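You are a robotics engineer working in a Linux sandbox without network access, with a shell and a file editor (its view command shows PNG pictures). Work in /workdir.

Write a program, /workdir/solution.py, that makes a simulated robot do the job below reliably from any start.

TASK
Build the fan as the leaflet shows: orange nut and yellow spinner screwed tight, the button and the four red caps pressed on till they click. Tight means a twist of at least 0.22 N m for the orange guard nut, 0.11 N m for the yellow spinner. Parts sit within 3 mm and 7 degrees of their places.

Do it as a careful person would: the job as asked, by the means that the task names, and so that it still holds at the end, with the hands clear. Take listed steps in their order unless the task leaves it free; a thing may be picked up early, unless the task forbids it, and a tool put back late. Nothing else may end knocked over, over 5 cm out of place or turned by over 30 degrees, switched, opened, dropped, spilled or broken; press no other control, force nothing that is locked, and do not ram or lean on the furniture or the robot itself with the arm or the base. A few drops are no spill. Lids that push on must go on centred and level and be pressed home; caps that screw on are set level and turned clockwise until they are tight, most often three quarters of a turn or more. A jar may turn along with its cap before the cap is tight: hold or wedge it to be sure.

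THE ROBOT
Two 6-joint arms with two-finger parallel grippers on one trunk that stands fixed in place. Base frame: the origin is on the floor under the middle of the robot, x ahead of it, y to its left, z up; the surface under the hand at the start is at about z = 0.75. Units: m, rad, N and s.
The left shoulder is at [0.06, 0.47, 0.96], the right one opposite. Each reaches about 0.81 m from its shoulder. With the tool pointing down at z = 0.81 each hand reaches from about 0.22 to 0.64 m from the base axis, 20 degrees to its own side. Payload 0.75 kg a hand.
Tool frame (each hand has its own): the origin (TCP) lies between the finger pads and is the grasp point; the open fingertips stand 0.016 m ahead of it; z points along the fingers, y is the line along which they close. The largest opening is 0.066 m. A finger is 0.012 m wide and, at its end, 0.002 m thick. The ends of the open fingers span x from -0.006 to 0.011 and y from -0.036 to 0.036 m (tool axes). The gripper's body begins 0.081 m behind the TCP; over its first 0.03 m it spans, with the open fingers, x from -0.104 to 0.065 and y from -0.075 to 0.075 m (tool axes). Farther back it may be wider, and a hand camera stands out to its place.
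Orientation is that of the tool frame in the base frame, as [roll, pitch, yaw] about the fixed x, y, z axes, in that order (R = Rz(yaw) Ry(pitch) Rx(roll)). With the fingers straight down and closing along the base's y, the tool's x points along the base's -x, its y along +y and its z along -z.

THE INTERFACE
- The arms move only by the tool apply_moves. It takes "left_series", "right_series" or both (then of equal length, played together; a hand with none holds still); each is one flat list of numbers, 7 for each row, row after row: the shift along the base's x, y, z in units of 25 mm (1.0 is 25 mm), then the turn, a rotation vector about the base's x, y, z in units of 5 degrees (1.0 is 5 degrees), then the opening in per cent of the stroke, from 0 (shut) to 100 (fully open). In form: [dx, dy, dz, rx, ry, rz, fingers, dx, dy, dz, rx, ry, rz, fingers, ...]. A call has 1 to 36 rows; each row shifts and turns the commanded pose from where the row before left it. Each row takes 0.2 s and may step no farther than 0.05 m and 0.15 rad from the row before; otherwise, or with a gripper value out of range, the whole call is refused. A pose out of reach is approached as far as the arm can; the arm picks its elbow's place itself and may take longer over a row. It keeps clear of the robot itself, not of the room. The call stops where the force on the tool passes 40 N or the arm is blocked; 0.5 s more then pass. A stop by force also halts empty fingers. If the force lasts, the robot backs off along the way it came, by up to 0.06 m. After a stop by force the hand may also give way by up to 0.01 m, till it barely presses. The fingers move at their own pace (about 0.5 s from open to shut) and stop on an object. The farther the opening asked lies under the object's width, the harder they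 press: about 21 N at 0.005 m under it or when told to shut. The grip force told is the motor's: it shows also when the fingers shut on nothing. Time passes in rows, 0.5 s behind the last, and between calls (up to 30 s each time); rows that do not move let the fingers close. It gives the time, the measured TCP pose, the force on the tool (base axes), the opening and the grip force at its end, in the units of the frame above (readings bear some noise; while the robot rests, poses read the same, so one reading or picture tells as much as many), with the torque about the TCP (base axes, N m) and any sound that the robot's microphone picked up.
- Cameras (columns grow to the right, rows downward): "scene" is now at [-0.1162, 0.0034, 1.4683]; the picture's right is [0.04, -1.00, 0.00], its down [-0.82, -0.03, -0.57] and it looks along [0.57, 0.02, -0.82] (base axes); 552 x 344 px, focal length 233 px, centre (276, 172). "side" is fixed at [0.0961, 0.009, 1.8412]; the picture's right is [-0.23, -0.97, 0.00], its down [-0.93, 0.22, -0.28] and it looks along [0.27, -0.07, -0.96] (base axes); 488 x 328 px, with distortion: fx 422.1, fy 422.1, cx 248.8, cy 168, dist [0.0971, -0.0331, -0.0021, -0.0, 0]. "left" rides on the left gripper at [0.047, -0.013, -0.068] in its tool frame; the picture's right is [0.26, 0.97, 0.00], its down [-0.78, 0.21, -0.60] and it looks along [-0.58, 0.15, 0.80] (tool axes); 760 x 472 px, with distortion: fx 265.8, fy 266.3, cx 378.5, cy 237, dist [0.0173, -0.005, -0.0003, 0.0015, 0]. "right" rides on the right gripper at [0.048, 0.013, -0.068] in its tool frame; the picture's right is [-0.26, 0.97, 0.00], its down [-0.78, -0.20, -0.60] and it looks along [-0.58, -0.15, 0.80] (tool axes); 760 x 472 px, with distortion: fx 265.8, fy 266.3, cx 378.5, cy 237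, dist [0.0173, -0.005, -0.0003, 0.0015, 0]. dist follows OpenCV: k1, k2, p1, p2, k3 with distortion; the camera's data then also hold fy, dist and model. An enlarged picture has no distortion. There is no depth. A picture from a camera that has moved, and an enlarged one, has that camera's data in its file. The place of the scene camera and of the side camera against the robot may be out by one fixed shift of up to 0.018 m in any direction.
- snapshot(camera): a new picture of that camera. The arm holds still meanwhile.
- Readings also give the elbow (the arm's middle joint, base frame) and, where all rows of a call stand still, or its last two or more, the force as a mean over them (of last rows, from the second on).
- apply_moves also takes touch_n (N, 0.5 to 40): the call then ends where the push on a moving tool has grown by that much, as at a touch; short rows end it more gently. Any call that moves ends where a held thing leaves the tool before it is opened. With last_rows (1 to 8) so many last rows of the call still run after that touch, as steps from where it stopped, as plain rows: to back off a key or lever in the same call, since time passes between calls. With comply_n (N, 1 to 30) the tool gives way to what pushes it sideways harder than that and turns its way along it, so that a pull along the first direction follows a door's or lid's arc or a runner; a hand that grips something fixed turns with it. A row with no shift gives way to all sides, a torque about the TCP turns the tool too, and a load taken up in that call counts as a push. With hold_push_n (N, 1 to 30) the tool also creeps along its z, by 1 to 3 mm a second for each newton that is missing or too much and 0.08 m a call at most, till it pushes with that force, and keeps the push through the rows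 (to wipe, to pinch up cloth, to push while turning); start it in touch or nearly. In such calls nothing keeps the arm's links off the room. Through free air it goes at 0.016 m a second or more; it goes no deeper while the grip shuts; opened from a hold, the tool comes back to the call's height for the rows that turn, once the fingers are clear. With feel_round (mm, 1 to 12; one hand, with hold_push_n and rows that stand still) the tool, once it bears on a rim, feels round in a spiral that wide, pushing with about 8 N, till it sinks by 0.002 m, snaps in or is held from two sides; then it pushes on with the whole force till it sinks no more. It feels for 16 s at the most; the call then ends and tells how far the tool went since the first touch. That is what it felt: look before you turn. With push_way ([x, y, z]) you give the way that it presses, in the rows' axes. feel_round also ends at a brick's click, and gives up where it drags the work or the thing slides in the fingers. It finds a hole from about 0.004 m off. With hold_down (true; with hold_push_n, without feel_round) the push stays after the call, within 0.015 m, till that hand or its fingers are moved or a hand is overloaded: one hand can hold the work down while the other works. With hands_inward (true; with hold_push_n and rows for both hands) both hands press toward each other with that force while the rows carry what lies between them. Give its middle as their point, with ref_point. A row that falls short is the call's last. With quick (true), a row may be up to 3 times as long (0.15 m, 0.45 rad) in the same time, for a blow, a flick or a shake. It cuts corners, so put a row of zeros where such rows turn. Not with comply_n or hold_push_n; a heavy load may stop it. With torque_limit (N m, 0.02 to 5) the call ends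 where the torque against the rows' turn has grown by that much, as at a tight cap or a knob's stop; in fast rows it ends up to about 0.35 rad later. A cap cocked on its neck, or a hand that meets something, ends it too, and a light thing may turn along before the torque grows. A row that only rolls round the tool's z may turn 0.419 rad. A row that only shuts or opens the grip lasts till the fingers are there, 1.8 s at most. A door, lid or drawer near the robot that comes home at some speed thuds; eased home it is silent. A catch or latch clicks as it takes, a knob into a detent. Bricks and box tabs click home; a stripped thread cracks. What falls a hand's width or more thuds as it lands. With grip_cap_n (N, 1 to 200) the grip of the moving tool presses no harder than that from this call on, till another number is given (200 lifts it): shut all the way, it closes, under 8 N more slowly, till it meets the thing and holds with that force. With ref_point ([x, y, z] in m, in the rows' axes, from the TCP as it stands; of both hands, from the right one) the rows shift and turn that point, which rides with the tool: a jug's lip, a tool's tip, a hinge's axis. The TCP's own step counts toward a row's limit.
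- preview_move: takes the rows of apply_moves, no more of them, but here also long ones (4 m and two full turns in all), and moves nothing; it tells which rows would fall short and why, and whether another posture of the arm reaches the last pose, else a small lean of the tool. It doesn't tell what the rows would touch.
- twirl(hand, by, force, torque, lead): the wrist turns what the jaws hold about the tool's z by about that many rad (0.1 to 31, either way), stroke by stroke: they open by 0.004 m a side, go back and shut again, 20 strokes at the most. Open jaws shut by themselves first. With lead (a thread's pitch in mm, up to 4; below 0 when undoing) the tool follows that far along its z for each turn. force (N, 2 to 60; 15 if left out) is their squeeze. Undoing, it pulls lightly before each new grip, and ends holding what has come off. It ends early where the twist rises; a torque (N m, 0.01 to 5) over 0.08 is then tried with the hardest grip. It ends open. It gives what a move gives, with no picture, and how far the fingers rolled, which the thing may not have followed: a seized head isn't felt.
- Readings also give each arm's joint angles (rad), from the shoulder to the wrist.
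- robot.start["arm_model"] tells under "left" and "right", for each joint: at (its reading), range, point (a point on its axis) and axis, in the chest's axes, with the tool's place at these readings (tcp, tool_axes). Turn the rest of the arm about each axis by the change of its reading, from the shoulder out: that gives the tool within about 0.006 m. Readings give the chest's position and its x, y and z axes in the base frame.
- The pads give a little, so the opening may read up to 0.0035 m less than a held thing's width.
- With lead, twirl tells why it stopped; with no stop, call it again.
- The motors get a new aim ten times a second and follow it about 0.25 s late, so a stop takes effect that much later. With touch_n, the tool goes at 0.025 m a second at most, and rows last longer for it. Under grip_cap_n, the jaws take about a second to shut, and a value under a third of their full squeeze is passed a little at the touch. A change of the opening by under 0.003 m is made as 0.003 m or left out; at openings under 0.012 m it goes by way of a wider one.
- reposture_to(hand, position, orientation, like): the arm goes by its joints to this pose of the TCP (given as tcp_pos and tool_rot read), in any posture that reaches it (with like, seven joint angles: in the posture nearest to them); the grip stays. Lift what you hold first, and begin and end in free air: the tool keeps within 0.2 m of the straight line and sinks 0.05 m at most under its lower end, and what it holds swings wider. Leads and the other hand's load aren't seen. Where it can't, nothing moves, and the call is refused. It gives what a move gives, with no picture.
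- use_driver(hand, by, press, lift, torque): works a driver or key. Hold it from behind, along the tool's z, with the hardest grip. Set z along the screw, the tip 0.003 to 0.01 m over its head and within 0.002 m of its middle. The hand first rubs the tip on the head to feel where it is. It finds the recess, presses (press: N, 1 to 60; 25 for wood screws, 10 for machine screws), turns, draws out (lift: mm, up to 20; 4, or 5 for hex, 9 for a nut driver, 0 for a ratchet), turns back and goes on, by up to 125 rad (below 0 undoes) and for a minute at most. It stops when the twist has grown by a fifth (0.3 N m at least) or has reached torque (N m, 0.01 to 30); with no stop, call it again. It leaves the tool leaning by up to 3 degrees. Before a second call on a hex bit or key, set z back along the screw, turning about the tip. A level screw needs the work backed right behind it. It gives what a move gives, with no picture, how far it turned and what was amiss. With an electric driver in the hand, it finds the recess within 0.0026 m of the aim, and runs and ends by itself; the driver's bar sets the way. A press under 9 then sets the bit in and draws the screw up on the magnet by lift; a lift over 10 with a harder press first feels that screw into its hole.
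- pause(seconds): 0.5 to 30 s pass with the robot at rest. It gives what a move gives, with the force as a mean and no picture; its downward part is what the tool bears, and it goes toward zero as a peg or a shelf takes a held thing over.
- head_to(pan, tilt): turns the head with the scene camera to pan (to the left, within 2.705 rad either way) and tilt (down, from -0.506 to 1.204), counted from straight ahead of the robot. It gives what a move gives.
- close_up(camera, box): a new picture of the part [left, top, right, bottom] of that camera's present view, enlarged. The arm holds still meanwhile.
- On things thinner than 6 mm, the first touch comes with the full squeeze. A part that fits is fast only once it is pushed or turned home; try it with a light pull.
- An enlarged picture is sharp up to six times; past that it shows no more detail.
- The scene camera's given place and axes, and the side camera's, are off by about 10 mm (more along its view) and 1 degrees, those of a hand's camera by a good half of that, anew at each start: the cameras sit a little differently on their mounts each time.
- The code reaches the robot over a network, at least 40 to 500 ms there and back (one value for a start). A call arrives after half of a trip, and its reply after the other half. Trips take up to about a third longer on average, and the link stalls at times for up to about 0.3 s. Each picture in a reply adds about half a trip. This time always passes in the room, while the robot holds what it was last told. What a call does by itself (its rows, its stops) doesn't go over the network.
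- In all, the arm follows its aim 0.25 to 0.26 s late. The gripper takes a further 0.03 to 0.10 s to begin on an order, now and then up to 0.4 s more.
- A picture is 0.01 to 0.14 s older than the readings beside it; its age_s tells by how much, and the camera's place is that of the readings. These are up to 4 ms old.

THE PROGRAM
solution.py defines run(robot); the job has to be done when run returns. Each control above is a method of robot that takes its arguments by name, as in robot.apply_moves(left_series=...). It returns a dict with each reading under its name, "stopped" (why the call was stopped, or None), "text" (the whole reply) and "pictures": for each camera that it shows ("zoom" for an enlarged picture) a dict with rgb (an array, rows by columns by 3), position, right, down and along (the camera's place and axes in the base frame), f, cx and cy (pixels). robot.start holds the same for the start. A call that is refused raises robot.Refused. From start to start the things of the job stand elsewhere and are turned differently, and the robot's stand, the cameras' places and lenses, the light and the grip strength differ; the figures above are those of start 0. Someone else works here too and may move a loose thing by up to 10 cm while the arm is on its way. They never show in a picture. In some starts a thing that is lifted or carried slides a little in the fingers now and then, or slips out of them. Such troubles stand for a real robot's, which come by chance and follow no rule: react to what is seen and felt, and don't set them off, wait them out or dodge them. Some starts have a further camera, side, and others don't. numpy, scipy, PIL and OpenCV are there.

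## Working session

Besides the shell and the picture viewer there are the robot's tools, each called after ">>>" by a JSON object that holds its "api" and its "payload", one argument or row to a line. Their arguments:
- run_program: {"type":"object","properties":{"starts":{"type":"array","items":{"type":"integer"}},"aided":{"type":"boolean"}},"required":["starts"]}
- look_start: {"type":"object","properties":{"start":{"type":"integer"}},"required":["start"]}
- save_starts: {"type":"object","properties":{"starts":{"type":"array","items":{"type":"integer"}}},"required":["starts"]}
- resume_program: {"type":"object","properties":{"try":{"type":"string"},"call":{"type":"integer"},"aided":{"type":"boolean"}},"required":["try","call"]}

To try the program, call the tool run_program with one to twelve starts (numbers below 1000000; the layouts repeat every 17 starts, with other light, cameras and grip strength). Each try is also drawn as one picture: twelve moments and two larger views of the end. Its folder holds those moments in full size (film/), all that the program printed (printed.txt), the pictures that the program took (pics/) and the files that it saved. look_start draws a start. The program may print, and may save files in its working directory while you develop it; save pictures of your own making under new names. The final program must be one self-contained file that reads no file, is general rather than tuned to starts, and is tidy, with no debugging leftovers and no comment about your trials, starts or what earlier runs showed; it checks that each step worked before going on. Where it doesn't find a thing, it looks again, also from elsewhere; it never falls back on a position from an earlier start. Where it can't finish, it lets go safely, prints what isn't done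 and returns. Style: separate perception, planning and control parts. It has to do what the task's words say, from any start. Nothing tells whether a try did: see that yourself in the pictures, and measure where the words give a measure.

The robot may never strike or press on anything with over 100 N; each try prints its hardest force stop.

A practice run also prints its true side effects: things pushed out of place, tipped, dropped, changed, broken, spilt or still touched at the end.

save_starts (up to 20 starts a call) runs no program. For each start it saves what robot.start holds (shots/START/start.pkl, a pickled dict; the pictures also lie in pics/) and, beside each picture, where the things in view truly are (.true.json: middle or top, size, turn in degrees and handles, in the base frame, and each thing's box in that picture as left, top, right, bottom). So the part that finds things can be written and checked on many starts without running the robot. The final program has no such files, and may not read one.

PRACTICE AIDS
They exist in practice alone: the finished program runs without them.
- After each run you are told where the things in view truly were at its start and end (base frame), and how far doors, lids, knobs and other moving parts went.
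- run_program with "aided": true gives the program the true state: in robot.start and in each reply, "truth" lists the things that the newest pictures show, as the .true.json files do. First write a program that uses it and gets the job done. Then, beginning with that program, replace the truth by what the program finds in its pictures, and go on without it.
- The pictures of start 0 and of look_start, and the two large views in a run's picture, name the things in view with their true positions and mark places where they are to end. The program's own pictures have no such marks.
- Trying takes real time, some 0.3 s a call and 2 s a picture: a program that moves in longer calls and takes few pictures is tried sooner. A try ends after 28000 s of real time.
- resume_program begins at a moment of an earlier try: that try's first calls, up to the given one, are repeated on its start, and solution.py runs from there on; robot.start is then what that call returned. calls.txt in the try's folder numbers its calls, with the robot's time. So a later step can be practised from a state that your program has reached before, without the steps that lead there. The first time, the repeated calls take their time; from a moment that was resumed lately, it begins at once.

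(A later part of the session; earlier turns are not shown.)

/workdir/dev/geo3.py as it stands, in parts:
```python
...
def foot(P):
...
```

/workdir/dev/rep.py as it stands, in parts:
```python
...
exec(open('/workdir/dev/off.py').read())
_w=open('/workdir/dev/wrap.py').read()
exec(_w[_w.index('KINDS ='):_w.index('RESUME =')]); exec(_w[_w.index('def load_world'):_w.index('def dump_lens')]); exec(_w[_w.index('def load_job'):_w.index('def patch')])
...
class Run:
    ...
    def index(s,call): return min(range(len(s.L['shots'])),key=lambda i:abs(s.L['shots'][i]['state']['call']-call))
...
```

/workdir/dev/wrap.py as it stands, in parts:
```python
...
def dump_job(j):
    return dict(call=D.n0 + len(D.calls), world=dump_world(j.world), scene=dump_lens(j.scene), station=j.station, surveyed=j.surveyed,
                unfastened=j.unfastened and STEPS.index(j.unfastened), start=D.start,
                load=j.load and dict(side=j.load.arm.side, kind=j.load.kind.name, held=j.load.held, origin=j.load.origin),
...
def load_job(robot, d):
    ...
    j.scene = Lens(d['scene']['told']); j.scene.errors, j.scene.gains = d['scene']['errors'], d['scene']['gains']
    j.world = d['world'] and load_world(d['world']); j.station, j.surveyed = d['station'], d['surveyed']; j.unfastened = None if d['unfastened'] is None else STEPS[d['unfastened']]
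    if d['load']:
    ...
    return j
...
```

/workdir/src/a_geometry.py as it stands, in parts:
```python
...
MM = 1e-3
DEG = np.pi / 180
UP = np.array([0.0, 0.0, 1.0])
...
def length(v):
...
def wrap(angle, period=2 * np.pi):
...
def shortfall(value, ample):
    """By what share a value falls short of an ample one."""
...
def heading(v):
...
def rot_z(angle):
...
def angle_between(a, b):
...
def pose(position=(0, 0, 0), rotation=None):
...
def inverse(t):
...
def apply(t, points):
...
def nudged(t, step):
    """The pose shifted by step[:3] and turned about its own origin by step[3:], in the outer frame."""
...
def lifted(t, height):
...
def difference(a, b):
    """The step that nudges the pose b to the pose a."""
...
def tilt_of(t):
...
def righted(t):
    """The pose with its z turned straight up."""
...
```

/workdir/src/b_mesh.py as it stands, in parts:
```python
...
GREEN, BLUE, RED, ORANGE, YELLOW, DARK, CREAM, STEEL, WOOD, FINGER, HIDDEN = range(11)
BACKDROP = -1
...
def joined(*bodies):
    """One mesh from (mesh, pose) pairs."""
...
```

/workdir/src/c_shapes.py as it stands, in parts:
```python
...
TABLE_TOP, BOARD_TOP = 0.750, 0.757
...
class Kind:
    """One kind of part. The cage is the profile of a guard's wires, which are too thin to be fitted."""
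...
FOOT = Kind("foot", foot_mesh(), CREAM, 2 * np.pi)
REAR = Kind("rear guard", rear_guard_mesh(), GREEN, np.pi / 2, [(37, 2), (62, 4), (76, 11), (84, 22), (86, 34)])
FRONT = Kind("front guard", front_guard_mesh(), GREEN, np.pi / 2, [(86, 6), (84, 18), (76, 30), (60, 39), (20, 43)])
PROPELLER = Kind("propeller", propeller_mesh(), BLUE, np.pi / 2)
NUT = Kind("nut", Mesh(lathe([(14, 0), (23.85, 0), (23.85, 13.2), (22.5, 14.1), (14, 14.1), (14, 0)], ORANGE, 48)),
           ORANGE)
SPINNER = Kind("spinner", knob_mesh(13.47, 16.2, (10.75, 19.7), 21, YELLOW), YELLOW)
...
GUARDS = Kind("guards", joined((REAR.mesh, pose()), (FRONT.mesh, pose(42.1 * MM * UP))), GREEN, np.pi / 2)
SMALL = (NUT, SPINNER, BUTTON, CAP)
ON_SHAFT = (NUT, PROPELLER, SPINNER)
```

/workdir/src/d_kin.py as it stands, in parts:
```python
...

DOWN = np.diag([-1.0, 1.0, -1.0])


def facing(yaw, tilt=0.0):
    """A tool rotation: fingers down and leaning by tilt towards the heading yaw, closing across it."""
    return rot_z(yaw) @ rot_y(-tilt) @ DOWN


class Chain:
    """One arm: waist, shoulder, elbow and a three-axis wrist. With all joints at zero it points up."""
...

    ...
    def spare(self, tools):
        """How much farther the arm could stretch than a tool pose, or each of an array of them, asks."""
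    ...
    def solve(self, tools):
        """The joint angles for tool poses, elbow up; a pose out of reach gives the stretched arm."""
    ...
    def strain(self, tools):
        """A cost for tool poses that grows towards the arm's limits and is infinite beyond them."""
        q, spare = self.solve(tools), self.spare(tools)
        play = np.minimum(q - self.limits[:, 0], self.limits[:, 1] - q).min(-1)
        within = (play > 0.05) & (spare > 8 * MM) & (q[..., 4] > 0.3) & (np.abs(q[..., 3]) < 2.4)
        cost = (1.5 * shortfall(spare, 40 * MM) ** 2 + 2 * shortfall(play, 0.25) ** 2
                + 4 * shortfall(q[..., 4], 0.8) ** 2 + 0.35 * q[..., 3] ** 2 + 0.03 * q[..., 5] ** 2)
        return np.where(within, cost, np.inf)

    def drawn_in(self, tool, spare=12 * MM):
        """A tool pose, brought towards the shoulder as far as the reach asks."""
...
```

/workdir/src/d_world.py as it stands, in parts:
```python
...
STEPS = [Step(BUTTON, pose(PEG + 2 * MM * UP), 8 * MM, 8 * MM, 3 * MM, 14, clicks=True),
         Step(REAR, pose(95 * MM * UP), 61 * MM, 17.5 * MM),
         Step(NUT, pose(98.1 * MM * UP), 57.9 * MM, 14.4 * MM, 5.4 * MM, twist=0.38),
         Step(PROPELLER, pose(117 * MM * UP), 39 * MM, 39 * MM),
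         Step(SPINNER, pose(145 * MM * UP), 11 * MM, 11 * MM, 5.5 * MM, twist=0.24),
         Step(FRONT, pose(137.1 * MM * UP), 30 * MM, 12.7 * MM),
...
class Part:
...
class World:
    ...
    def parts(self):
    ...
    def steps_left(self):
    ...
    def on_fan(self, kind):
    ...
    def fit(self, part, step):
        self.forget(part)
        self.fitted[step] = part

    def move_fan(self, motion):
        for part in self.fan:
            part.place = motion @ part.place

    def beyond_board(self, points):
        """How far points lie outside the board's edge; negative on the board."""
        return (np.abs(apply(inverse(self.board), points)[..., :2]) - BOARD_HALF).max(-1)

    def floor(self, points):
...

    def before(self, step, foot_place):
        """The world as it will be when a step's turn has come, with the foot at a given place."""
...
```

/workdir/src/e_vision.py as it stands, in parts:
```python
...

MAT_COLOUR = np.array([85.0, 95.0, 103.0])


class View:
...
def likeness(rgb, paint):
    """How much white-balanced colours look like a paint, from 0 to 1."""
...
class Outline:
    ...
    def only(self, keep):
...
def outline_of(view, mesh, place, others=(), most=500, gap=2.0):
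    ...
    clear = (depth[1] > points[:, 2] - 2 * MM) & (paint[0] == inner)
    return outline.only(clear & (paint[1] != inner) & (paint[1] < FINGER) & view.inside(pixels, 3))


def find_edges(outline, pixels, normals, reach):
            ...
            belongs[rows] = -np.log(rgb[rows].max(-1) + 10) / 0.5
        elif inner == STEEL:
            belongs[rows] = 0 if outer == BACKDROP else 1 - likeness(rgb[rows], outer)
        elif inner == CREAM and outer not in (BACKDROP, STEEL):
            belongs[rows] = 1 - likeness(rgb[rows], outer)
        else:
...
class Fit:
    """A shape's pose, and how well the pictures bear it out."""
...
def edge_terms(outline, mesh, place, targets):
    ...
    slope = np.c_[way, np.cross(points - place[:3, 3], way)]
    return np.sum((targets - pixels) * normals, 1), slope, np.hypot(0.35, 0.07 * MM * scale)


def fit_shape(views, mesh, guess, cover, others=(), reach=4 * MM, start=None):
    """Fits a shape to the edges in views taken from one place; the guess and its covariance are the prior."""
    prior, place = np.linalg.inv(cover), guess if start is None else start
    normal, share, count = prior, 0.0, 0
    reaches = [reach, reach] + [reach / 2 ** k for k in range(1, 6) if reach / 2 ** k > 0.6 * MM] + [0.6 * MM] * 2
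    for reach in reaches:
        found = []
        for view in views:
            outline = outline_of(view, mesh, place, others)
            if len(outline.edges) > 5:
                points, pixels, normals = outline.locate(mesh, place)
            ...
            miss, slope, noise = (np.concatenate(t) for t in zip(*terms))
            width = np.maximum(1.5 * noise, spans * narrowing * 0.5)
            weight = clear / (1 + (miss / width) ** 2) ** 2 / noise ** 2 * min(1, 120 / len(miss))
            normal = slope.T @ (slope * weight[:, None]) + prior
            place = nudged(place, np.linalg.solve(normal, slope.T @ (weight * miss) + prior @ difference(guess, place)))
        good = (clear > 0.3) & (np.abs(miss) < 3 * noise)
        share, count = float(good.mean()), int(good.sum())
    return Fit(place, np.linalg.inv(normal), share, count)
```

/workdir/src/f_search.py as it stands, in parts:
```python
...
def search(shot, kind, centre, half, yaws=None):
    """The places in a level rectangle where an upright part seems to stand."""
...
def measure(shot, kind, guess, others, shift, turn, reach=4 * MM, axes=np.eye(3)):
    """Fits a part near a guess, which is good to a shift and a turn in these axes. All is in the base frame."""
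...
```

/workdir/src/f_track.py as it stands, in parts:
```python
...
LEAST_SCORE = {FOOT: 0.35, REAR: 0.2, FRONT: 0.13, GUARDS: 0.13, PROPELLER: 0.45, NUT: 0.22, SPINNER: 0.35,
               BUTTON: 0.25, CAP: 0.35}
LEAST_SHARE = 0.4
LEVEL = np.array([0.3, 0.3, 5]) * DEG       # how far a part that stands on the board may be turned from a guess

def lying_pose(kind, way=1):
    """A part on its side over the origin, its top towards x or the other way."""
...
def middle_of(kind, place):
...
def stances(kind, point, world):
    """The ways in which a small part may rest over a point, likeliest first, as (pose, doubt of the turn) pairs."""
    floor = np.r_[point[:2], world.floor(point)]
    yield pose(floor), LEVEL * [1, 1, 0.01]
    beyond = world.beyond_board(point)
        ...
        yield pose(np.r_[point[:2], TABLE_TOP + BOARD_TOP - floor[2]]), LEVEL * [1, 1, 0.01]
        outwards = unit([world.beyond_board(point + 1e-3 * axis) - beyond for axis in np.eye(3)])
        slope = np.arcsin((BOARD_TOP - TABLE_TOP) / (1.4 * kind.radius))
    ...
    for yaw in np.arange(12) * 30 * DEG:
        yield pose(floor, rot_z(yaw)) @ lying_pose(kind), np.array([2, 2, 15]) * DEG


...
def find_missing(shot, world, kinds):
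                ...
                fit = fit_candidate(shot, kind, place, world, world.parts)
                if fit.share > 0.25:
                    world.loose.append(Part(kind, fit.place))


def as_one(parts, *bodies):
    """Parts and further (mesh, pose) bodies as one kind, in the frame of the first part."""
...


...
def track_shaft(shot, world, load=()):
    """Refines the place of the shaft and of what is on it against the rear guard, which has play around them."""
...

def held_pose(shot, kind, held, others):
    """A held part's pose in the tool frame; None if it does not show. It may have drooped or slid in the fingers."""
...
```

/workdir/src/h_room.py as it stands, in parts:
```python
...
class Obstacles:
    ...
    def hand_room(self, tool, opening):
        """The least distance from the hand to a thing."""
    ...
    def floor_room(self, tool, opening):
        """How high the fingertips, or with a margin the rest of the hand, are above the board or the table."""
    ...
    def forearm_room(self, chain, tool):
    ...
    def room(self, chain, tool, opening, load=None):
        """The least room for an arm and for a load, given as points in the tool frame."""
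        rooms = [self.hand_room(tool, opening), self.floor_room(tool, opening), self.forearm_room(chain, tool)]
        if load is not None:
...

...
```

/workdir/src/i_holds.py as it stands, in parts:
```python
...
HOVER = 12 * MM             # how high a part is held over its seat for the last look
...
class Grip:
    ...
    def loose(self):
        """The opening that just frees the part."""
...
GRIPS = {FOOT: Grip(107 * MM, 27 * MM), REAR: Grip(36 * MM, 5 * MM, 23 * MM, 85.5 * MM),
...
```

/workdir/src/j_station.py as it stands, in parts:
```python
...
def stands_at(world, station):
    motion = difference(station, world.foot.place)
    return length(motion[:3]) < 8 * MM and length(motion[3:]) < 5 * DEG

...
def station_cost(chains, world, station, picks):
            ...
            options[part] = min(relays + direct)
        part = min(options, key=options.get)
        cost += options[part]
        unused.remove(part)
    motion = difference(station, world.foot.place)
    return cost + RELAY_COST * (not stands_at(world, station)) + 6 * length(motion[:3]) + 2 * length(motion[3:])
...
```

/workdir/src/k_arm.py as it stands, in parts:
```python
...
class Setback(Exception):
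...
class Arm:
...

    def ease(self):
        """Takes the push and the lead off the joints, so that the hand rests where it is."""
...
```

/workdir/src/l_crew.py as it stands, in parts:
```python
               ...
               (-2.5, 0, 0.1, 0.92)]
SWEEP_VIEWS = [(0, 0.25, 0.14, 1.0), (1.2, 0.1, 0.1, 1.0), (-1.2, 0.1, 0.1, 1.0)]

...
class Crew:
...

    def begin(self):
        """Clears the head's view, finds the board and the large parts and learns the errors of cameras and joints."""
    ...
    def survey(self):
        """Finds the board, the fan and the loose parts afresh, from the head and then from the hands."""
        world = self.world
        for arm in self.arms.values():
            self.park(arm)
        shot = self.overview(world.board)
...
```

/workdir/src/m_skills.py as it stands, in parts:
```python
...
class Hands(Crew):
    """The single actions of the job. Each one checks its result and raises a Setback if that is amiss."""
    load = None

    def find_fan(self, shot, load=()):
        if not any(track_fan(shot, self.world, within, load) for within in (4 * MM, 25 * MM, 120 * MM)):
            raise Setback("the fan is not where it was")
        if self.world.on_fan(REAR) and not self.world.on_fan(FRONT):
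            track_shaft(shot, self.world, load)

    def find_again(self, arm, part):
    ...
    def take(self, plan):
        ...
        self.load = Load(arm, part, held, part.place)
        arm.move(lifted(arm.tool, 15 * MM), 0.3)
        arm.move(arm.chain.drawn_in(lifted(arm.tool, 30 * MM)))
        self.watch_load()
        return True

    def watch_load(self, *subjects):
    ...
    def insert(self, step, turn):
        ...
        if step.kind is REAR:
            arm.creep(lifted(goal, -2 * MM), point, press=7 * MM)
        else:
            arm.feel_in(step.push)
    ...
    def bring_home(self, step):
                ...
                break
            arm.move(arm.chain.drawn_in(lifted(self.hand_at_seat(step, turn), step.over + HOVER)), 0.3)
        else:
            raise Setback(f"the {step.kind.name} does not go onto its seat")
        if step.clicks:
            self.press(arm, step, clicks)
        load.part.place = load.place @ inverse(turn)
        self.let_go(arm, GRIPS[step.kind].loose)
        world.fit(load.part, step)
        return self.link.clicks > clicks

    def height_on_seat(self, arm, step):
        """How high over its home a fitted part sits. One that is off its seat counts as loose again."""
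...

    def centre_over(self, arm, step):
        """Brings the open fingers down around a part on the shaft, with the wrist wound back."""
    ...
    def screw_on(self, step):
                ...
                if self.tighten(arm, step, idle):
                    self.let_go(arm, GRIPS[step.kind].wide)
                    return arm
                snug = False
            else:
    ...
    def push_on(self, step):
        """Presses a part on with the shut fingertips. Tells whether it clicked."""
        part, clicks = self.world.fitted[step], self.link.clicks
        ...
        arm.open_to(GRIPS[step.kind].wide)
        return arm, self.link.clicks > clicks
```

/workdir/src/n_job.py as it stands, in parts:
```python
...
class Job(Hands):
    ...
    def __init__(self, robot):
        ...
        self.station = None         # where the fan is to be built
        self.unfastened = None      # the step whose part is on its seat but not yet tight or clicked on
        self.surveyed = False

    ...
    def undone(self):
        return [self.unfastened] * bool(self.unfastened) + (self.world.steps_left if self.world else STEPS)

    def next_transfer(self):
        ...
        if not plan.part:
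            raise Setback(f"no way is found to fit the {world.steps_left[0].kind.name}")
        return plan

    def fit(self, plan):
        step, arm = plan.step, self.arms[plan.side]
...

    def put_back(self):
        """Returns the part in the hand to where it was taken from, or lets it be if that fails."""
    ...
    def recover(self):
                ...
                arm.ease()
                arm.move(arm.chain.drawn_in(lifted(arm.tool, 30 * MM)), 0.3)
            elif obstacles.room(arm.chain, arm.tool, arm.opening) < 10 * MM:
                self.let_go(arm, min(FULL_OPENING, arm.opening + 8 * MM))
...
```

View /workdir/tmp/m.png

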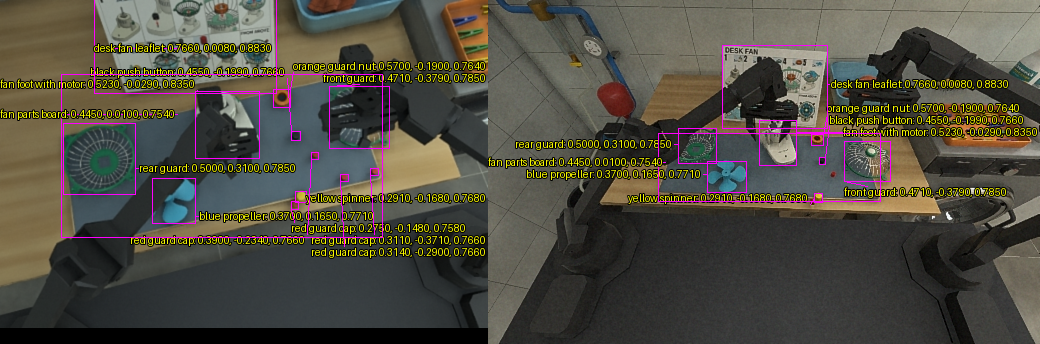

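```bash
cd /workdir; python - <<'E'
def sub(f,*pairs):
    s=open(f).read()
    for a,b in pairs:
        if isinstance(a,tuple):
            i=s.index(a[0]); j=s.index(a[1],i) if a[1] else len(s); s=s[:i]+b+s[j:]
        else:
            assert a in s,(f,a); s=s.replace(a,b)
    open(f,'w').write(s)
open('dev/sub.py','w').write('''def sub(f,*pairs):
    f='/workdir/'+f; s=open(f).read()
    for a,b in pairs:
        if isinstance(a,tuple):
            i=s.index(a[0]); j=s.index(a[1],i) if a[1] else len(s); s=s[:i]+b+s[j:]
        else:
            assert a in s,(f,a); s=s.replace(a,b)
    open(f,'w').write(s)
''')
sub('src/d_kin.py',('''DOWN = np.diag([-1.0, 1.0, -1.0])
''','''DOWN = np.diag([-1.0, 1.0, -1.0])
DECK_EDGE = np.array([0.151, 0.813])        # x and z of the front edge of the deck on which the arms stand
# Balls around the hand that the robot keeps off its deck: x, y and z in the tool frame, and the radius.
HAND_BALLS = np.array([(0, 35, 16, 40), (0, -35, 16, 40), (0, 70, -70, 38), (0, -70, -70, 38), (60, 0, -70, 36),
                       (-80, 0, -100, 57), (0, 0, -170, 66)]) * MM
'''),('''class Chain:''','''def deck_room(tools):
    """How far the hand keeps from the deck at a tool pose, or at each of an array of them."""
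    centres = tools[..., ::2, :3] @ HAND_BALLS[:, :3].T + tools[..., ::2, 3:]
    return (np.linalg.norm(np.maximum(centres - DECK_EDGE[:, None], 0), axis=-2) - HAND_BALLS[:, 3]).min(-1)


class Chain:'''),('''        q, spare = self.solve(tools), self.spare(tools)
''','''        q, spare, room = self.solve(tools), self.spare(tools), deck_room(tools)
'''),('''(spare > 8 * MM) & (q''','''(spare > 8 * MM) & (room > 10 * MM) & (q'''),
('''2 * shortfall(play, 0.25) ** 2
''','''2 * shortfall(play, 0.25) ** 2 + shortfall(room, 30 * MM)
'''))
sub('src/h_room.py',("rooms = [self.hand_room(tool, opening), self.floor_room(tool, opening), self.forearm_room(chain, tool)]","rooms = [self.hand_room(tool, opening), self.floor_room(tool, opening), self.forearm_room(chain, tool),\n                 deck_room(tool) + 5 * MM]"))
sub('src/e_vision.py',
('''    return outline.only(clear & (paint[1] != inner)''','''    clear &= ~(np.isin(inner, (STEEL, CREAM)) & np.isin(paint[1], (STEEL, CREAM)) | (inner == STEEL) & (paint[1] == BACKDROP))
    return outline.only(clear & (paint[1] != inner)'''),
('''        elif inner == STEEL:
            belongs[rows] = 0 if outer == BACKDROP else 1 - likeness(rgb[rows], outer)
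        elif inner == CREAM and outer not in (BACKDROP, STEEL):
''','''        elif inner in (CREAM, STEEL) and outer != BACKDROP:
'''),
('''    return np.sum((targets - pixels) * normals, 1), slope, np.hypot(0.35, 0.07 * MM * scale)
''','''    roughness = np.where(np.isin(outline.inner, RIBBED), 0.2 * MM, 0.07 * MM)
    return np.sum((targets - pixels) * normals, 1), slope, np.hypot(0.35, roughness * scale)
'''),
('''MAT_COLOUR = np.array([85.0, 95.0, 103.0])
''','''MAT_COLOUR = np.array([85.0, 95.0, 103.0])
RIBBED = (ORANGE, YELLOW)       # the paints of the parts that have fine ribs, which their shapes leave out
'''),
(('def fit_shape(','    for reach in reaches:'),'''def fit_shape(views, mesh, guess, cover, others=(), reach=4 * MM, start=None):
    """Fits a shape to the edges in views taken from one place; the guess and its covariance are the prior.

    A seventh unknown lets all edges lie a little outside or inside the outline, so that size says little of range.
    """
    prior, place = np.eye(7), guess if start is None else start
    prior[:6, :6] = np.linalg.inv(cover)
    normal, swell, share, count = prior, 0.0, 0.0, 0
    reaches = [reach, reach] + [reach / 2 ** k for k in range(1, 6) if reach / 2 ** k > 0.6 * MM] + [0.6 * MM] * 2
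'''),
('''            width = np.maximum(''','''            miss, slope = miss - swell * noise, np.c_[slope, noise]
            width = np.maximum('''),
('''            place = nudged(place, np.linalg.solve(normal, slope.T @ (weight * miss) + prior @ difference(guess, place)))
''','''            step = np.linalg.solve(normal, slope.T @ (weight * miss) + prior @ np.r_[difference(guess, place), -swell])
            place, swell = nudged(place, step[:6]), swell + step[6]
'''),
("return Fit(place, np.linalg.inv(normal), share, count)","return Fit(place, np.linalg.inv(normal)[:6, :6], share, count)"))
sub('src/f_track.py',
('''LEAST_SHARE = 0.4
LEVEL = np.array([0.3, 0.3, 5]) * DEG ''','''LEAST_SHARE = 0.4
LEVEL = np.array([0.4, 0.4, 5]) * DEG '''),
(('    floor = np.r_[point[:2], world.floor(point)]\n    yield pose(floor)','        outwards ='),'''    beyond, doubt = world.beyond_board(point), 6 * MM
    if beyond < doubt:
        yield pose(np.r_[point[:2], BOARD_TOP]), LEVEL * [1, 1, 0.01]
    if beyond > kind.radius - doubt:
        yield pose(np.r_[point[:2], TABLE_TOP]), LEVEL * [1, 1, 0.01]
    if -doubt < beyond < kind.radius + doubt:
'''),
('''        yield pose(floor, rot_z(yaw)) @ lying_pose(kind), np.array([2, 2, 15]) * DEG
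''','''        yield pose(np.r_[point[:2], world.floor(point)], rot_z(yaw)) @ lying_pose(kind), np.array([2, 2, 15]) * DEG
'''),
("                if fit.share > 0.25:\n","                if fit.share > (0.3 if kind is FRONT else 0.5):\n"),
(('def as_one(','def held_pose('),'''def as_one(parts):
    """Parts as one kind, in the frame of the first."""
    frame = inverse(parts[0].place)
    return Kind("group", joined(*((part.kind.mesh, frame @ part.place) for part in parts)), parts[0].kind.paint)


def track_fan(shot, world, within, load=()):
    """Brings the fan's pose up to date, which may be this far off. Tells whether the fan was found."""
    anchor = world.on_fan(REAR) or world.foot
    kind = GUARDS if world.on_fan(FRONT) else anchor.kind
    others = [part for part in (*world.parts, *load) if part is not anchor and (kind, part.kind) != (GUARDS, FRONT)]
    guess = righted(anchor.place)
    guess[2, 3] = BOARD_TOP + (anchor.kind is REAR) * STEPS[1].home[2, 3]
    shift, turn, reach, least = np.array([3, 3, 1]) * MM, LEVEL, 3 * MM, LEAST_SHARE
    if within > 5 * MM:
        turns = min(kind.period / 2, 12 * within)
        found = search(shot, kind, guess[:3, 3], (within, within), heading(guess[:3, 0]) + np.arange(-turns, turns, 0.06))
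        if not found or found[0][0] < 0.5 * LEAST_SCORE[kind]:
            return False
        guess, reach = found[0][1], 6 * MM
        moved = guess @ inverse(anchor.place)
        others = [Part(part.kind, moved @ part.place) if part in world.fan else part for part in others]
    elif kind is FOOT and any(part.kind is REAR for part in load):
        shift, turn, reach, least = np.array([1, 1, 0.7]) * MM, 0.5 * DEG, 2 * MM, 0.25
    shape = as_one([anchor, world.on_fan(FRONT)]) if kind is GUARDS else kind
    fit = measure(shot, shape, guess, others, shift, turn, reach)
    if fit.share > least:
        world.move_fan(fit.place @ inverse(anchor.place))
    return fit.share > least


def seated_pose(shot, world, step, guess):
    """The pose of a part that has been let go over its seat; None if it does not show there."""
    play = 0.6 if step.kind in SMALL else 2
    fit = measure(shot, step.kind, guess, world.parts, np.array([play, play, 4]) * MM, np.array([2, 2, 3]) * DEG, 4 * MM)
    return fit.place if fit.share > LEAST_SHARE else None


'''))
sub('src/c_shapes.py',("ON_SHAFT = (NUT, PROPELLER, SPINNER)\n",""))
sub('src/d_world.py',('''        self.fitted[step] = part

''','''        self.fitted[step] = part

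    def centre_under_guard(self):
        """Reckons the foot from the rear guard on it, which shows far better."""
        guard = self.on_fan(REAR)
        place = guard.place
        self.move_fan(place @ inverse(self.seat(STEPS[1])))
        guard.place = place

'''),('''    def before(self''','''    def up_to(self, step):
        """The world without a fitted step's part."""
        return World(self.board, self.foot, self.loose, {s: part for s, part in self.fitted.items() if s is not step})

    def before(self'''))
sub('src/j_station.py',('''        part = min(options, key=options.get)
        cost += options[part]
        unused.remove(part)
''','''        if options:
            part = min(options, key=options.get)
            cost += options[part]
            unused.remove(part)
'''),("length(motion[:3]) < 8 * MM and length(motion[3:]) < 5 * DEG","length(motion[:3]) < 12 * MM and length(motion[3:]) < 6 * DEG"))
sub('src/k_arm.py',('''    def ease(self):''','''    def shuffle(self, axes, reach=6 * MM):
        """Works the aim to and fro along two level axes, so that a part that rests on an edge drops into place."""
        beats = [1, 1, -1, -1, -1, -1, 1, 1]
        self.send([np.r_[axes[:3, k] * beat * reach / 2, 0, 0, 0] for k in (0, 1, 0) for beat in beats])

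    def ease(self):'''))
sub('src/l_crew.py',('''    def begin(self):''','''    def bring_eye_to(self, point):
        """A hand whose camera has a point before it from close by; one is taken there if need be."""
        for arm in self.arms.values():
            ahead = apply(inverse(arm.tool @ arm.lens.mount), point)
            if length(ahead) < 0.24 and angle_between(ahead, UP) < 50 * DEG:
                return arm
        arms = sorted(self.arms.values(), key=lambda arm: length(point - arm.chain.shoulder))
        for (turn, tilt, short, height), arm in itertools.product(CLOSE_VIEWS, arms):
            if self.try_viewpoint(arm, viewpoint(arm.chain, point, turn, tilt, short, max(point[2] + height, 0.9))):
                return arm
        raise Setback("no hand can be brought to look at the fan")

    def begin(self):'''),
('''SWEEP_VIEWS =''','''CLOSE_VIEWS = [(0, 0.2, 0.06, 0.09), (1.2, 0.1, 0.04, 0.09), (-1.2, 0.1, 0.04, 0.09), (0, 0.5, 0.1, 0.11)]
SWEEP_VIEWS ='''))
sub('src/m_skills.py',
('''        if self.world.on_fan(REAR) and not self.world.on_fan(FRONT):
            track_shaft(shot, self.world, load)
''',''),
('''    def find_fan(self, shot, load=()):
        if not any(track_fan(shot, self.world, within, load)''','''    def find_fan(self, shot, load=(), world=None):
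        if not any(track_fan(shot, world or self.world, within, load)'''),
('''        arm.move(lifted(arm.tool, 15 * MM), 0.3)
        arm.move(arm.chain.drawn_in(lifted(arm.tool, 30 * MM)))
        self.watch_load()
        return True
''','''        self.lift_clear()
        self.watch_load()
        return True

    def lift_clear(self):
        """Raises the part in the hand straight up, off the board or out of whatever it stands in."""
        load, arm, cloud = self.load, self.load.arm, self.world.cloud()
        around_it = cloud[np.linalg.norm(cloud[:, :2] - load.place[:2, 3], axis=1) < load.kind.radius + 3 * MM]
        height = max(45 * MM, around_it[:, 2].max(initial=0) + 12 * MM - load.place[2, 3])
        top = arm.chain.drawn_in(lifted(arm.tool, min(height, 90 * MM)))
        arm.move(lifted(arm.tool, 15 * MM), 0.3)
        arm.move(top)
'''),
('''            arm.creep(lifted(goal, -2 * MM), point, press=7 * MM)
''','''            if arm.creep(lifted(goal, -1.5 * MM), point, press=7 * MM) < 6 * MM:
                arm.shuffle(self.world.foot.place)
'''),
('''            arm.move(arm.chain.drawn_in(lifted(self.hand_at_seat(step, turn), step.over + HOVER)), 0.3)
''','''            self.lift_clear()
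'''),
('''        load.part.place = load.place @ inverse(turn)
        self.let_go(arm, GRIPS[step.kind].loose)
        world.fit(load.part, step)
        return self.link.clicks > clicks
''','''        load.part.place = load.place @ inverse(turn)
        world.fit(load.part, step)
        self.pending, self.fast = step, not step.twist and (not step.clicks or self.link.clicks > clicks)
        self.let_go(arm, GRIPS[step.kind].loose)
'''),
('''    load = None
''','''    load = None
    pending = None      # the step whose part is on its seat but has not yet been seen to be home
    fast = False        # whether that part needs no more screwing or pressing
'''),
(('    def height_on_seat(','    def centre_over('),'''    def height_on_seat(self, step):
        """How high over its home a fitted part sits; None if it is off its seat, and then it counts as loose again."""
        part, below = self.world.fitted[step], self.world.up_to(step)
        arm = self.bring_eye_to(middle_of(step.kind, part.place))
        shot, before = self.look(arm, around(step.kind, part.place, 15 * MM)), below.foot.place
        self.find_fan(shot, [part], below)
        seat = below.seat(step)
        over = inverse(seat) @ below.foot.place @ inverse(before) @ part.place
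        place = seated_pose(shot, below, step, seat @ pose(over[2, 3] * UP, rot_z(heading(over[:3, 0]))))
        if place is not None:
            part.place, error = place, inverse(seat) @ place
            if is_seated(step, error):
                if step.kind is REAR:
                    self.world.centre_under_guard()
                return error[2, 3]
            self.world.loose.append(part)
        del self.world.fitted[step]
        return None

'''),
('''                    self.let_go(arm, GRIPS[step.kind].wide)
                    return arm
''','''                    self.fast = True
                    return self.let_go(arm, GRIPS[step.kind].wide)
'''),
('''        """Presses a part on with the shut fingertips. Tells whether it clicked."""''','''        """Presses a part on with the shut fingertips."""'''),
('''        self.press(arm, step, clicks)
        arm.move(arm.chain''','''        self.press(arm, step, clicks)
        self.fast = True
        arm.move(arm.chain'''),
('''        return arm, self.link.clicks > clicks
''',''))
sub('src/f_track.py',('''def held_pose(''','''def is_seated(step, error):
    """Whether a part with this pose in the frame of its home is on its seat, though perhaps not yet fastened."""
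    tilt, turn = (7 * DEG, np.inf) if step.kind in SMALL or step.kind is PROPELLER else (2.2 * DEG, 4 * DEG)
    return (length(error[:2, 3]) < 3.5 * MM and error[2, 3] < step.rest + 3.5 * MM and tilt_of(error) < tilt
            and abs(heading(error[:3, 0])) < turn)


def held_pose('''))
sub('src/n_job.py',
('''        self.unfastened = None      # the step whose part is on its seat but not yet tight or clicked on
''',''),
("[self.unfastened] * bool(self.unfastened)","[self.pending] * bool(self.pending)"),
('''        world = self.world
        if self.station is not None:
''','''        world, kind = self.world, self.world.steps_left[0].kind
        if not any(part.kind is kind for part in world.loose):
            raise Setback(f"the {kind.name} is nowhere to be seen")
        if self.station is not None:
            if stands_at(world, self.station):
                self.station = world.foot.place
'''),("{world.steps_left[0].kind.name}","{kind.name}"),
(('    def fit(self, plan):','    def put_back('),'''    def secure(self, step):
        """Looks at a part on its seat, and screws or presses it home if it is not there yet."""
        height = self.height_on_seat(step)
        if height is None:
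            self.pending = None
            raise Setback(f"the {step.kind.name} is not on its seat")
        if self.fast and height < max(2.5 * MM, 3.5 * MM * (not step.rest)):
            self.pending = None
        elif step.twist:
            self.screw_on(step)
        else:
            self.push_on(step)

    def act(self):
        """Does the next thing that is due."""
        if self.load:
            return self.put_back()
        if not self.surveyed:
            self.survey()
            self.surveyed = True
        if self.pending:
            return self.secure(self.pending)
        plan = self.next_transfer()
        if plan.part in self.world.fan:
            self.drag(plan)
        elif self.take(plan):
            if plan.step:
                self.bring_home(plan.step)
            else:
                self.set_down(plan.spot, plan.hold)

'''),
('''                arm.move(arm.chain.drawn_in(lifted(arm.tool, 30 * MM)), 0.3)
''','''                self.lift_clear()
'''))
sub('dev/wrap.py',("unfastened=j.unfastened and STEPS.index(j.unfastened),","pending=j.pending and STEPS.index(j.pending), fast=j.fast,"),
("j.unfastened = None if d['unfastened'] is None else STEPS[d['unfastened']]","j.pending = None if d.get('pending') is None else STEPS[d['pending']]; j.fast = d.get('fast')"))
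E
cat src/g_calibration.py | sed -n 1,70p
```

```text
# ======================================================================================
# Perception: where the cameras and the joints truly stand
# ======================================================================================

JOINT_DOUBT = np.array([1.0, 1.0, 1.0, 2.0, 2.0, 2.0]) * DEG
HAND_MOUNT_DOUBT = np.repeat([6 * MM, 0.6 * DEG], 3)
SCENE_MOUNT_DOUBT = np.repeat([20 * MM, 1.2 * DEG], 3)


class Lens:
    """A camera's true place, on a hand's tool or else in the room, and the errors of that arm's readings."""

    def __init__(self, told, chain=None):
        self.told, self.chain = told, chain
        self.errors = np.zeros(12)      # the step from the told mount to the true one; true less read joint angles
        self.doubt = np.r_[HAND_MOUNT_DOUBT if chain else SCENE_MOUNT_DOUBT, JOINT_DOUBT]
        self.gains = np.ones(3)

    @property
    def mount(self):
        return nudged(self.told, self.errors[:6])

    def angles(self, view):
        return self.chain.solve(view.told @ inverse(self.told)) + self.errors[6:]

    def carrier(self, view):
        """The true pose of what carried the camera when it took a view."""
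        return self.chain.forward(self.angles(view)) if self.chain else np.eye(4)

    def shot(self, views, opening=None):
        fingers = [(finger_mesh(opening), inverse(self.mount))] if self.chain else []
        carrier = self.carrier(views[0])
        return Shot(views, carrier @ self.mount, carrier, fingers)

    def slopes(self, view, point):
        """How the errors shift and turn a thing that is seen at a point."""
        carrier, slope = self.carrier(view), np.zeros((6, 12))
        axes = carrier[:3, :3]
        slope[:3, :3] = slope[3:, 3:6] = axes
        slope[:3, 3:6] = np.cross(axes.T, point - (carrier @ self.mount)[:3, 3]).T
        if self.chain:
            slope[:, 6:] = self.chain.jacobian(self.angles(view), apply(inverse(carrier), point))
        return slope


@dataclass
class Sighting:
    """A fit in a camera's frame: of a part at rest, or of the hand's own fingers if part is None."""
    lens: Lens
    view: View
    fit: Fit
    part: object = None


def sight_fingers(lens, view, opening, first):
    """A sighting of the fingers, which a first look has to seek in a wider range; None if they do not show well."""
    mesh, guess = finger_mesh(opening), inverse(lens.mount)
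    offsets = level_grid(np.zeros(3), [8.5 * MM * first] * 2, 8 * MM).reshape(-1, 3)
    fits = [fit_shape([view], mesh, guess, spread(8 * MM, 1 * DEG), (), 6 * MM if first else 3 * MM, shifted(guess, offset))
            for offset in offsets]
    best = max(fits, key=lambda fit: fit.share)
    return Sighting(lens, view, best) if best.share > 0.8 else None


def sight_landmark(lens, shot, part, others, within):
    """A sighting of a large part that may be this far from its known place; None if it does not show well."""
    seen = apply(inverse(shot.camera), part.place[:3, 3])
    if seen[2] < 0.05 or not shot.views[0].inside(shot.views[0].project(seen), 20) or (lens.chain and length(seen) > 0.5):
        return None
```

```bash
cd /workdir && wc -l src/*.py && cat dev/wrap.py && cat dev/build.py
```

```text
   128 src/a_geometry.py
    73 src/b_mesh.py
   125 src/c_shapes.py
   105 src/d_kin.py
   112 src/d_world.py
   236 src/e_vision.py
   116 src/f_search.py
   198 src/f_track.py
   129 src/g_calibration.py
   125 src/h_room.py
   259 src/i_holds.py
   164 src/j_station.py
   195 src/k_arm.py
   170 src/l_crew.py
   296 src/m_skills.py
   126 src/n_job.py
  2557 total


# ---------------------------------------------------------------- development wrapper
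import pickle, sys, time, base64, zlib, traceback, re
np.set_printoptions(precision=1, suppress=True, linewidth=200)
KINDS = {k.name: k for k in (FOOT, REAR, FRONT, PROPELLER, NUT, SPINNER, BUTTON, CAP)}
TRUE_NAMES = {'foot': 'fan foot with motor', 'rear guard': 'rear guard', 'front guard': 'front guard', 'propeller': 'blue propeller',
              'nut': 'orange guard nut', 'spinner': 'yellow spinner', 'button': 'black push button', 'cap': 'red guard cap'}
RESUME = @RESUME@
STOP = @STOP@
class D:
    calls = []; shots = []; states = []; lines = []; pics = 0; job = None; truth = []; n0 = 0; depth = 0; t0 = time.time(); setbacks = 0
_print = print
def note(*a):
    D.lines.append('%4d %s' % (D.n0 + len(D.calls), '  ' * D.depth + ' '.join(str(x) for x in a)))
def print(*a):
    D.setbacks += 'Setback' in str(a[0]); note('PRINT', *a); _print(D.n0 + len(D.calls), *a)
def dump_world(w):
    if w is None: return None
    return dict(board=w.board, foot=w.foot.place, loose=[(p.kind.name, p.place) for p in w.loose], fitted=[(STEPS.index(s), p.place) for s, p in w.fitted.items()])
def load_world(d):
    return World(d['board'], Part(FOOT, d['foot']), [Part(KINDS[n], p) for n, p in d['loose']], {STEPS[i]: Part(STEPS[i].kind, p) for i, p in d['fitted']})
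def dump_lens(l): return l and dict(told=l.told, errors=l.errors.copy(), gains=l.gains)
def dump_job(j):
    return dict(call=D.n0 + len(D.calls), world=dump_world(j.world), scene=dump_lens(j.scene), station=j.station, surveyed=j.surveyed,
                pending=j.pending and STEPS.index(j.pending), fast=j.fast, start=D.start,
                load=j.load and dict(side=j.load.arm.side, kind=j.load.kind.name, held=j.load.held, origin=j.load.origin),
                arms={s: dict(lens=dump_lens(a.lens), aim=a.aim, aim_known=a.aim_known, lead=a.lead, sag=a.sag, fingers=a.fingers) for s, a in j.arms.items()},
                readings={k: v for k, v in j.link.readings.items() if k not in ('pictures', 'truth', 'text')})
def load_job(robot, d):
    j = Job.__new__(Job); j.link = Link(robot); j.link.readings = d['readings']; j.arms = {}
    for s, v in d['arms'].items():
        a = j.arms[s] = Arm.__new__(Arm); a.link, a.side, a.chain = j.link, s, Chain(d['start'], s)
        a.lens = Lens(v['lens']['told'], a.chain); a.lens.errors, a.lens.gains = v['lens']['errors'], v['lens']['gains']
        for k in ('aim', 'aim_known', 'lead', 'sag', 'fingers'): setattr(a, k, v[k])
    j.chains = {s: a.chain for s, a in j.arms.items()}
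    j.scene = Lens(d['scene']['told']); j.scene.errors, j.scene.gains = d['scene']['errors'], d['scene']['gains']
    j.world = d['world'] and load_world(d['world']); j.station, j.surveyed = d['station'], d['surveyed']; j.pending = None if d.get('pending') is None else STEPS[d['pending']]; j.fast = d.get('fast')
    if d['load']:
        l = d['load']; j.load = Load(j.arms[l['side']], Part(KINDS[l['kind']], j.arms[l['side']].tool @ l['held']), l['held'], l['origin'])
    return j
def patch(owner, name):
    def deco(f):
        old = owner[name] if isinstance(owner, dict) else getattr(owner, name)
        new = lambda *a, **k: f(old, *a, **k)
        if isinstance(owner, dict): owner[name] = new
        else: setattr(owner, name, new)
    return deco
G = globals()
@patch(Link, 'call')
def _(old, s, name, **k):
    try: r = old(s, name, **k)
    except Setback as e:
        note('REFUSED', name, e); raise
    D.calls.append((name, k, {a: b for a, b in r.items() if a not in ('pictures',)}))
    D.pics += len(r.get('pictures') or {})
    if r.get('truth') is not None and name in ('snapshot',): D.truth = r['truth']
    if r.get('stopped') or r.get('heard'): note('REPLY', re.sub('stopped in row|the commanded pose.*', '', str(r.get('stopped'))), r.get('heard'))
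    return r
def versus(kind, place):
    best = None
    for t in D.truth:
        if t['name'] == TRUE_NAMES.get(kind.name):
            c = middle_of(kind, place) if kind is not FOOT else apply(place, [.0293, 0, .078])
            e = (c - t['centre']) * 1e3
            if best is None or length(e) < length(best[0]): best = e, t
    return '' if best is None else 'err %s tilt %s' % (best[0], best[1].get('tilt'))
def show(kind, p): return '%s %s tilt %.1f yaw %.1f %s' % (kind.name, p[:3, 3] * 1e3, tilt_of(p) / DEG, heading(p[:3, 0]) / DEG, versus(kind, p))
D.quiet = False
@patch(G, 'measure')
def _(old, shot, kind, guess, *a, **k):
    f = old(shot, kind, guess, *a, **k)
    if not D.quiet: note('. %.2f/%d' % (f.share, f.count), show(kind, f.place), 'moved', difference(f.place, guess) * [1e3, 1e3, 1e3, 57.3, 57.3, 57.3])
    return f
@patch(G, 'settle_small')
def _(old, shot, kind, *a):
    q, D.quiet = D.quiet, True; f = old(shot, kind, *a); D.quiet = q
    note('.s %.2f/%d' % (f.share, f.count), show(kind, f.place)); return f
@patch(G, 'hole_contrast')
def _(old, *a):
    r = old(*a); note('.hole %.2f' % r); return r
@patch(G, 'sight_fingers')
def _(old, *a):
    r = old(*a); note('.fingers', r and '%.2f/%d' % (r.fit.share, r.fit.count)); return r
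@patch(Crew, 'shoot')
def _(old, s, camera, lens, subjects=(), opening=None):
    first = D.pics; shot = old(s, camera, lens, subjects, opening)
    note('shot', len(D.shots), camera, len(shot.views))
    D.shots.append(dict(camera=camera, first=first, count=len(shot.views), opening=opening, state=dump_job(s), stack=[f.name for f in traceback.extract_stack() if f.name not in ('_', '<lambda>')][-5:]))
    return shot
def brief(x):
    if isinstance(x, Transfer):
        return 'no plan' if not x.part else '%s %s tilt %.0f cost %.1f %s' % (x.side, show(x.part.kind, x.part.place), angle_between(x.hold[:3, 2], -UP) / DEG * np.sign(-x.hold[2, 0] + 1e-9), x.cost,
            'step %d' % STEPS.index(x.step) if x.step else 'to %s' % (x.spot[:3, 3] * 1e3))
    if isinstance(x, Step): return x.kind.name
    if isinstance(x, Arm): return x.side
    if isinstance(x, Part): return x.kind.name
    if isinstance(x, (float, np.floating)): return '%.4f' % x
    if isinstance(x, np.ndarray): return str(x[:3, 3] * 1e3) if x.shape == (4, 4) else str(x * 1e3) if x.size < 7 else ''
    if isinstance(x, (tuple,)): return ' '.join(map(brief, x))
    return '' if isinstance(x, (Shot, list, World, dict)) else str(x)
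def trace(owner, name, after=None):
    @patch(owner, name)
    def _(old, s, *a, **k):
        note(name, *map(brief, a)); D.depth += 1; t = time.process_time()
        try: r = old(s, *a, **k)
        finally: D.depth -= 1
        if r is not None or after: note(' ->', brief(r), after(s, *a) if after else '', '(%.0fs)' % (time.process_time() - t) if time.process_time() - t > 3 else '')
        return r
for n in 'grasp take set_down drag bring_home insert height_on_seat centre_over screw_on push_on let_go sight_seat recover put_back next_transfer try_viewpoint'.split(): trace(Job, n)
trace(Job, 'watch_load', lambda s, *a: 'held %s %s o %.1f' % (s.load.held[:3, 3] * 1e3, s.load.held[:3, 2] / DEG, s.load.arm.opening * 1e3))
trace(Job, 'survey', lambda s: '\n      '.join([''] + [show(p.kind, p.place) for p in s.world.parts] + ['board %s %.1f' % (s.world.board[:3, 3] * 1e3, heading(s.world.board[:3, 0]) / DEG)]))
trace(Job, 'calibrate_arm', lambda s, a, *_: '%s %s scene %s' % (a.lens.errors[:3] * 1e3, a.lens.errors[3:] / DEG, s.scene.errors[:6] * [1e3, 1e3, 1e3, 57, 57, 57]))
for n in ('run_down', 'tighten'): trace(Job, n, lambda s, a, *_: 'twist %.2f q6 %.2f' % (a.twist, a.angles[5]))
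@patch(Arm, 'push')
def _(old, s, *a, **k):
    before = s.tool; old(s, *a, **k); t = s.link.readings['text']; note('push', *a, k, 'moved', difference(s.tool, before) * [1e3, 1e3, 1e3, 57, 57, 57], 'F', np.array(s.reading('ft_force')), re.findall('first touch: (.*)', t))
trace(G, 'plan_station')
@patch(Arm, 'creep')
def _(old, s, target, point=np.zeros(3), *a, **k):
    r = old(s, target, point, *a, **k); note('creep left %.1f miss %s turn %s F %s' % (r * 1e3, s.miss(target, point) * 1e3, difference(target, s.tool)[3:] / DEG, np.array(s.reading('ft_force')))); return r
@patch(Arm, 'shut')
def _(old, s, *a):
    before = s.tool; old(s, *a); note('shut %.1f moved %s' % (s.opening * 1e3, (s.tool - before)[:3, 3] * 1e3))
class Halt(BaseException): pass
@patch(Job, 'act')
def _(old, s):
    D.states.append(dump_job(s)); note('=== act', len(D.states) - 1, 'cpu %.0f wall %.0f' % (time.process_time(), time.time() - D.t0)); save()
    if STOP and eval(STOP): raise Halt
    return old(s)
@patch(Job, '__init__')
def _(old, s, robot):
    if RESUME:
        d = pickle.loads(zlib.decompress(base64.b64decode(RESUME))); D.start, D.n0 = d['start'], d['call']; s.__dict__ = load_job(robot, d).__dict__; s.begin = lambda: None
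    else:
        D.start = {k: robot.start[k] for k in ('arm_model', 'chest position', 'chest axes')}; old(s, robot)
    D.job = s
def save():
    open('trace.txt', 'w').write('\n'.join(D.lines) + '\n')
    pickle.dump(dict(n0=D.n0, calls=D.calls, shots=D.shots, states=D.states), open('log.pkl', 'wb'))
_run = run
def run(robot):
    try: _run(robot)
    except Halt: _print('halted')
    except Exception: note(traceback.format_exc()); _print(traceback.format_exc()[-700:])
    finally:
        note('end cpu %.0f wall %.0f' % (time.process_time(), time.time() - D.t0)); save(); _print('calls', len(D.calls), 'cpu %.0f wall %.0f' % (time.process_time(), time.time() - D.t0))
"""build.py [final] | [stop=EXPR] [resume=RUN:ACT] [extra=FILE]"""
import sys,glob,pickle,base64,zlib,re
o=dict(a.split('=',1) for a in sys.argv[1:] if '=' in a)
s='\n\n\n'.join(open(f).read().strip('\n') for f in sorted(glob.glob('/workdir/src/[a-z]_*.py')))+'\n'
if 'final' not in sys.argv:
    r=None
    if 'resume' in o:
        run,k=o['resume'].split(':'); L=pickle.load(open(glob.glob(f'/workdir/runs/{run}*')[0]+'/log.pkl','rb')); d=L['shots'][int(k[1:])]['state'] if k[0]=='s' else L['states'][int(k)]; r=base64.b64encode(zlib.compress(pickle.dumps(d))).decode(); print('resume at call',d['call'])
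    s+=open('/workdir/dev/wrap.py').read().replace('@RESUME@',repr(r)).replace('@STOP@',repr(o.get('stop')))
    if 'extra' in o: s+=open(o['extra']).read()
compile(s,'solution.py','exec'); open('/workdir/solution.py','w').write(s); print(len(s.split('\n')),'lines')
```

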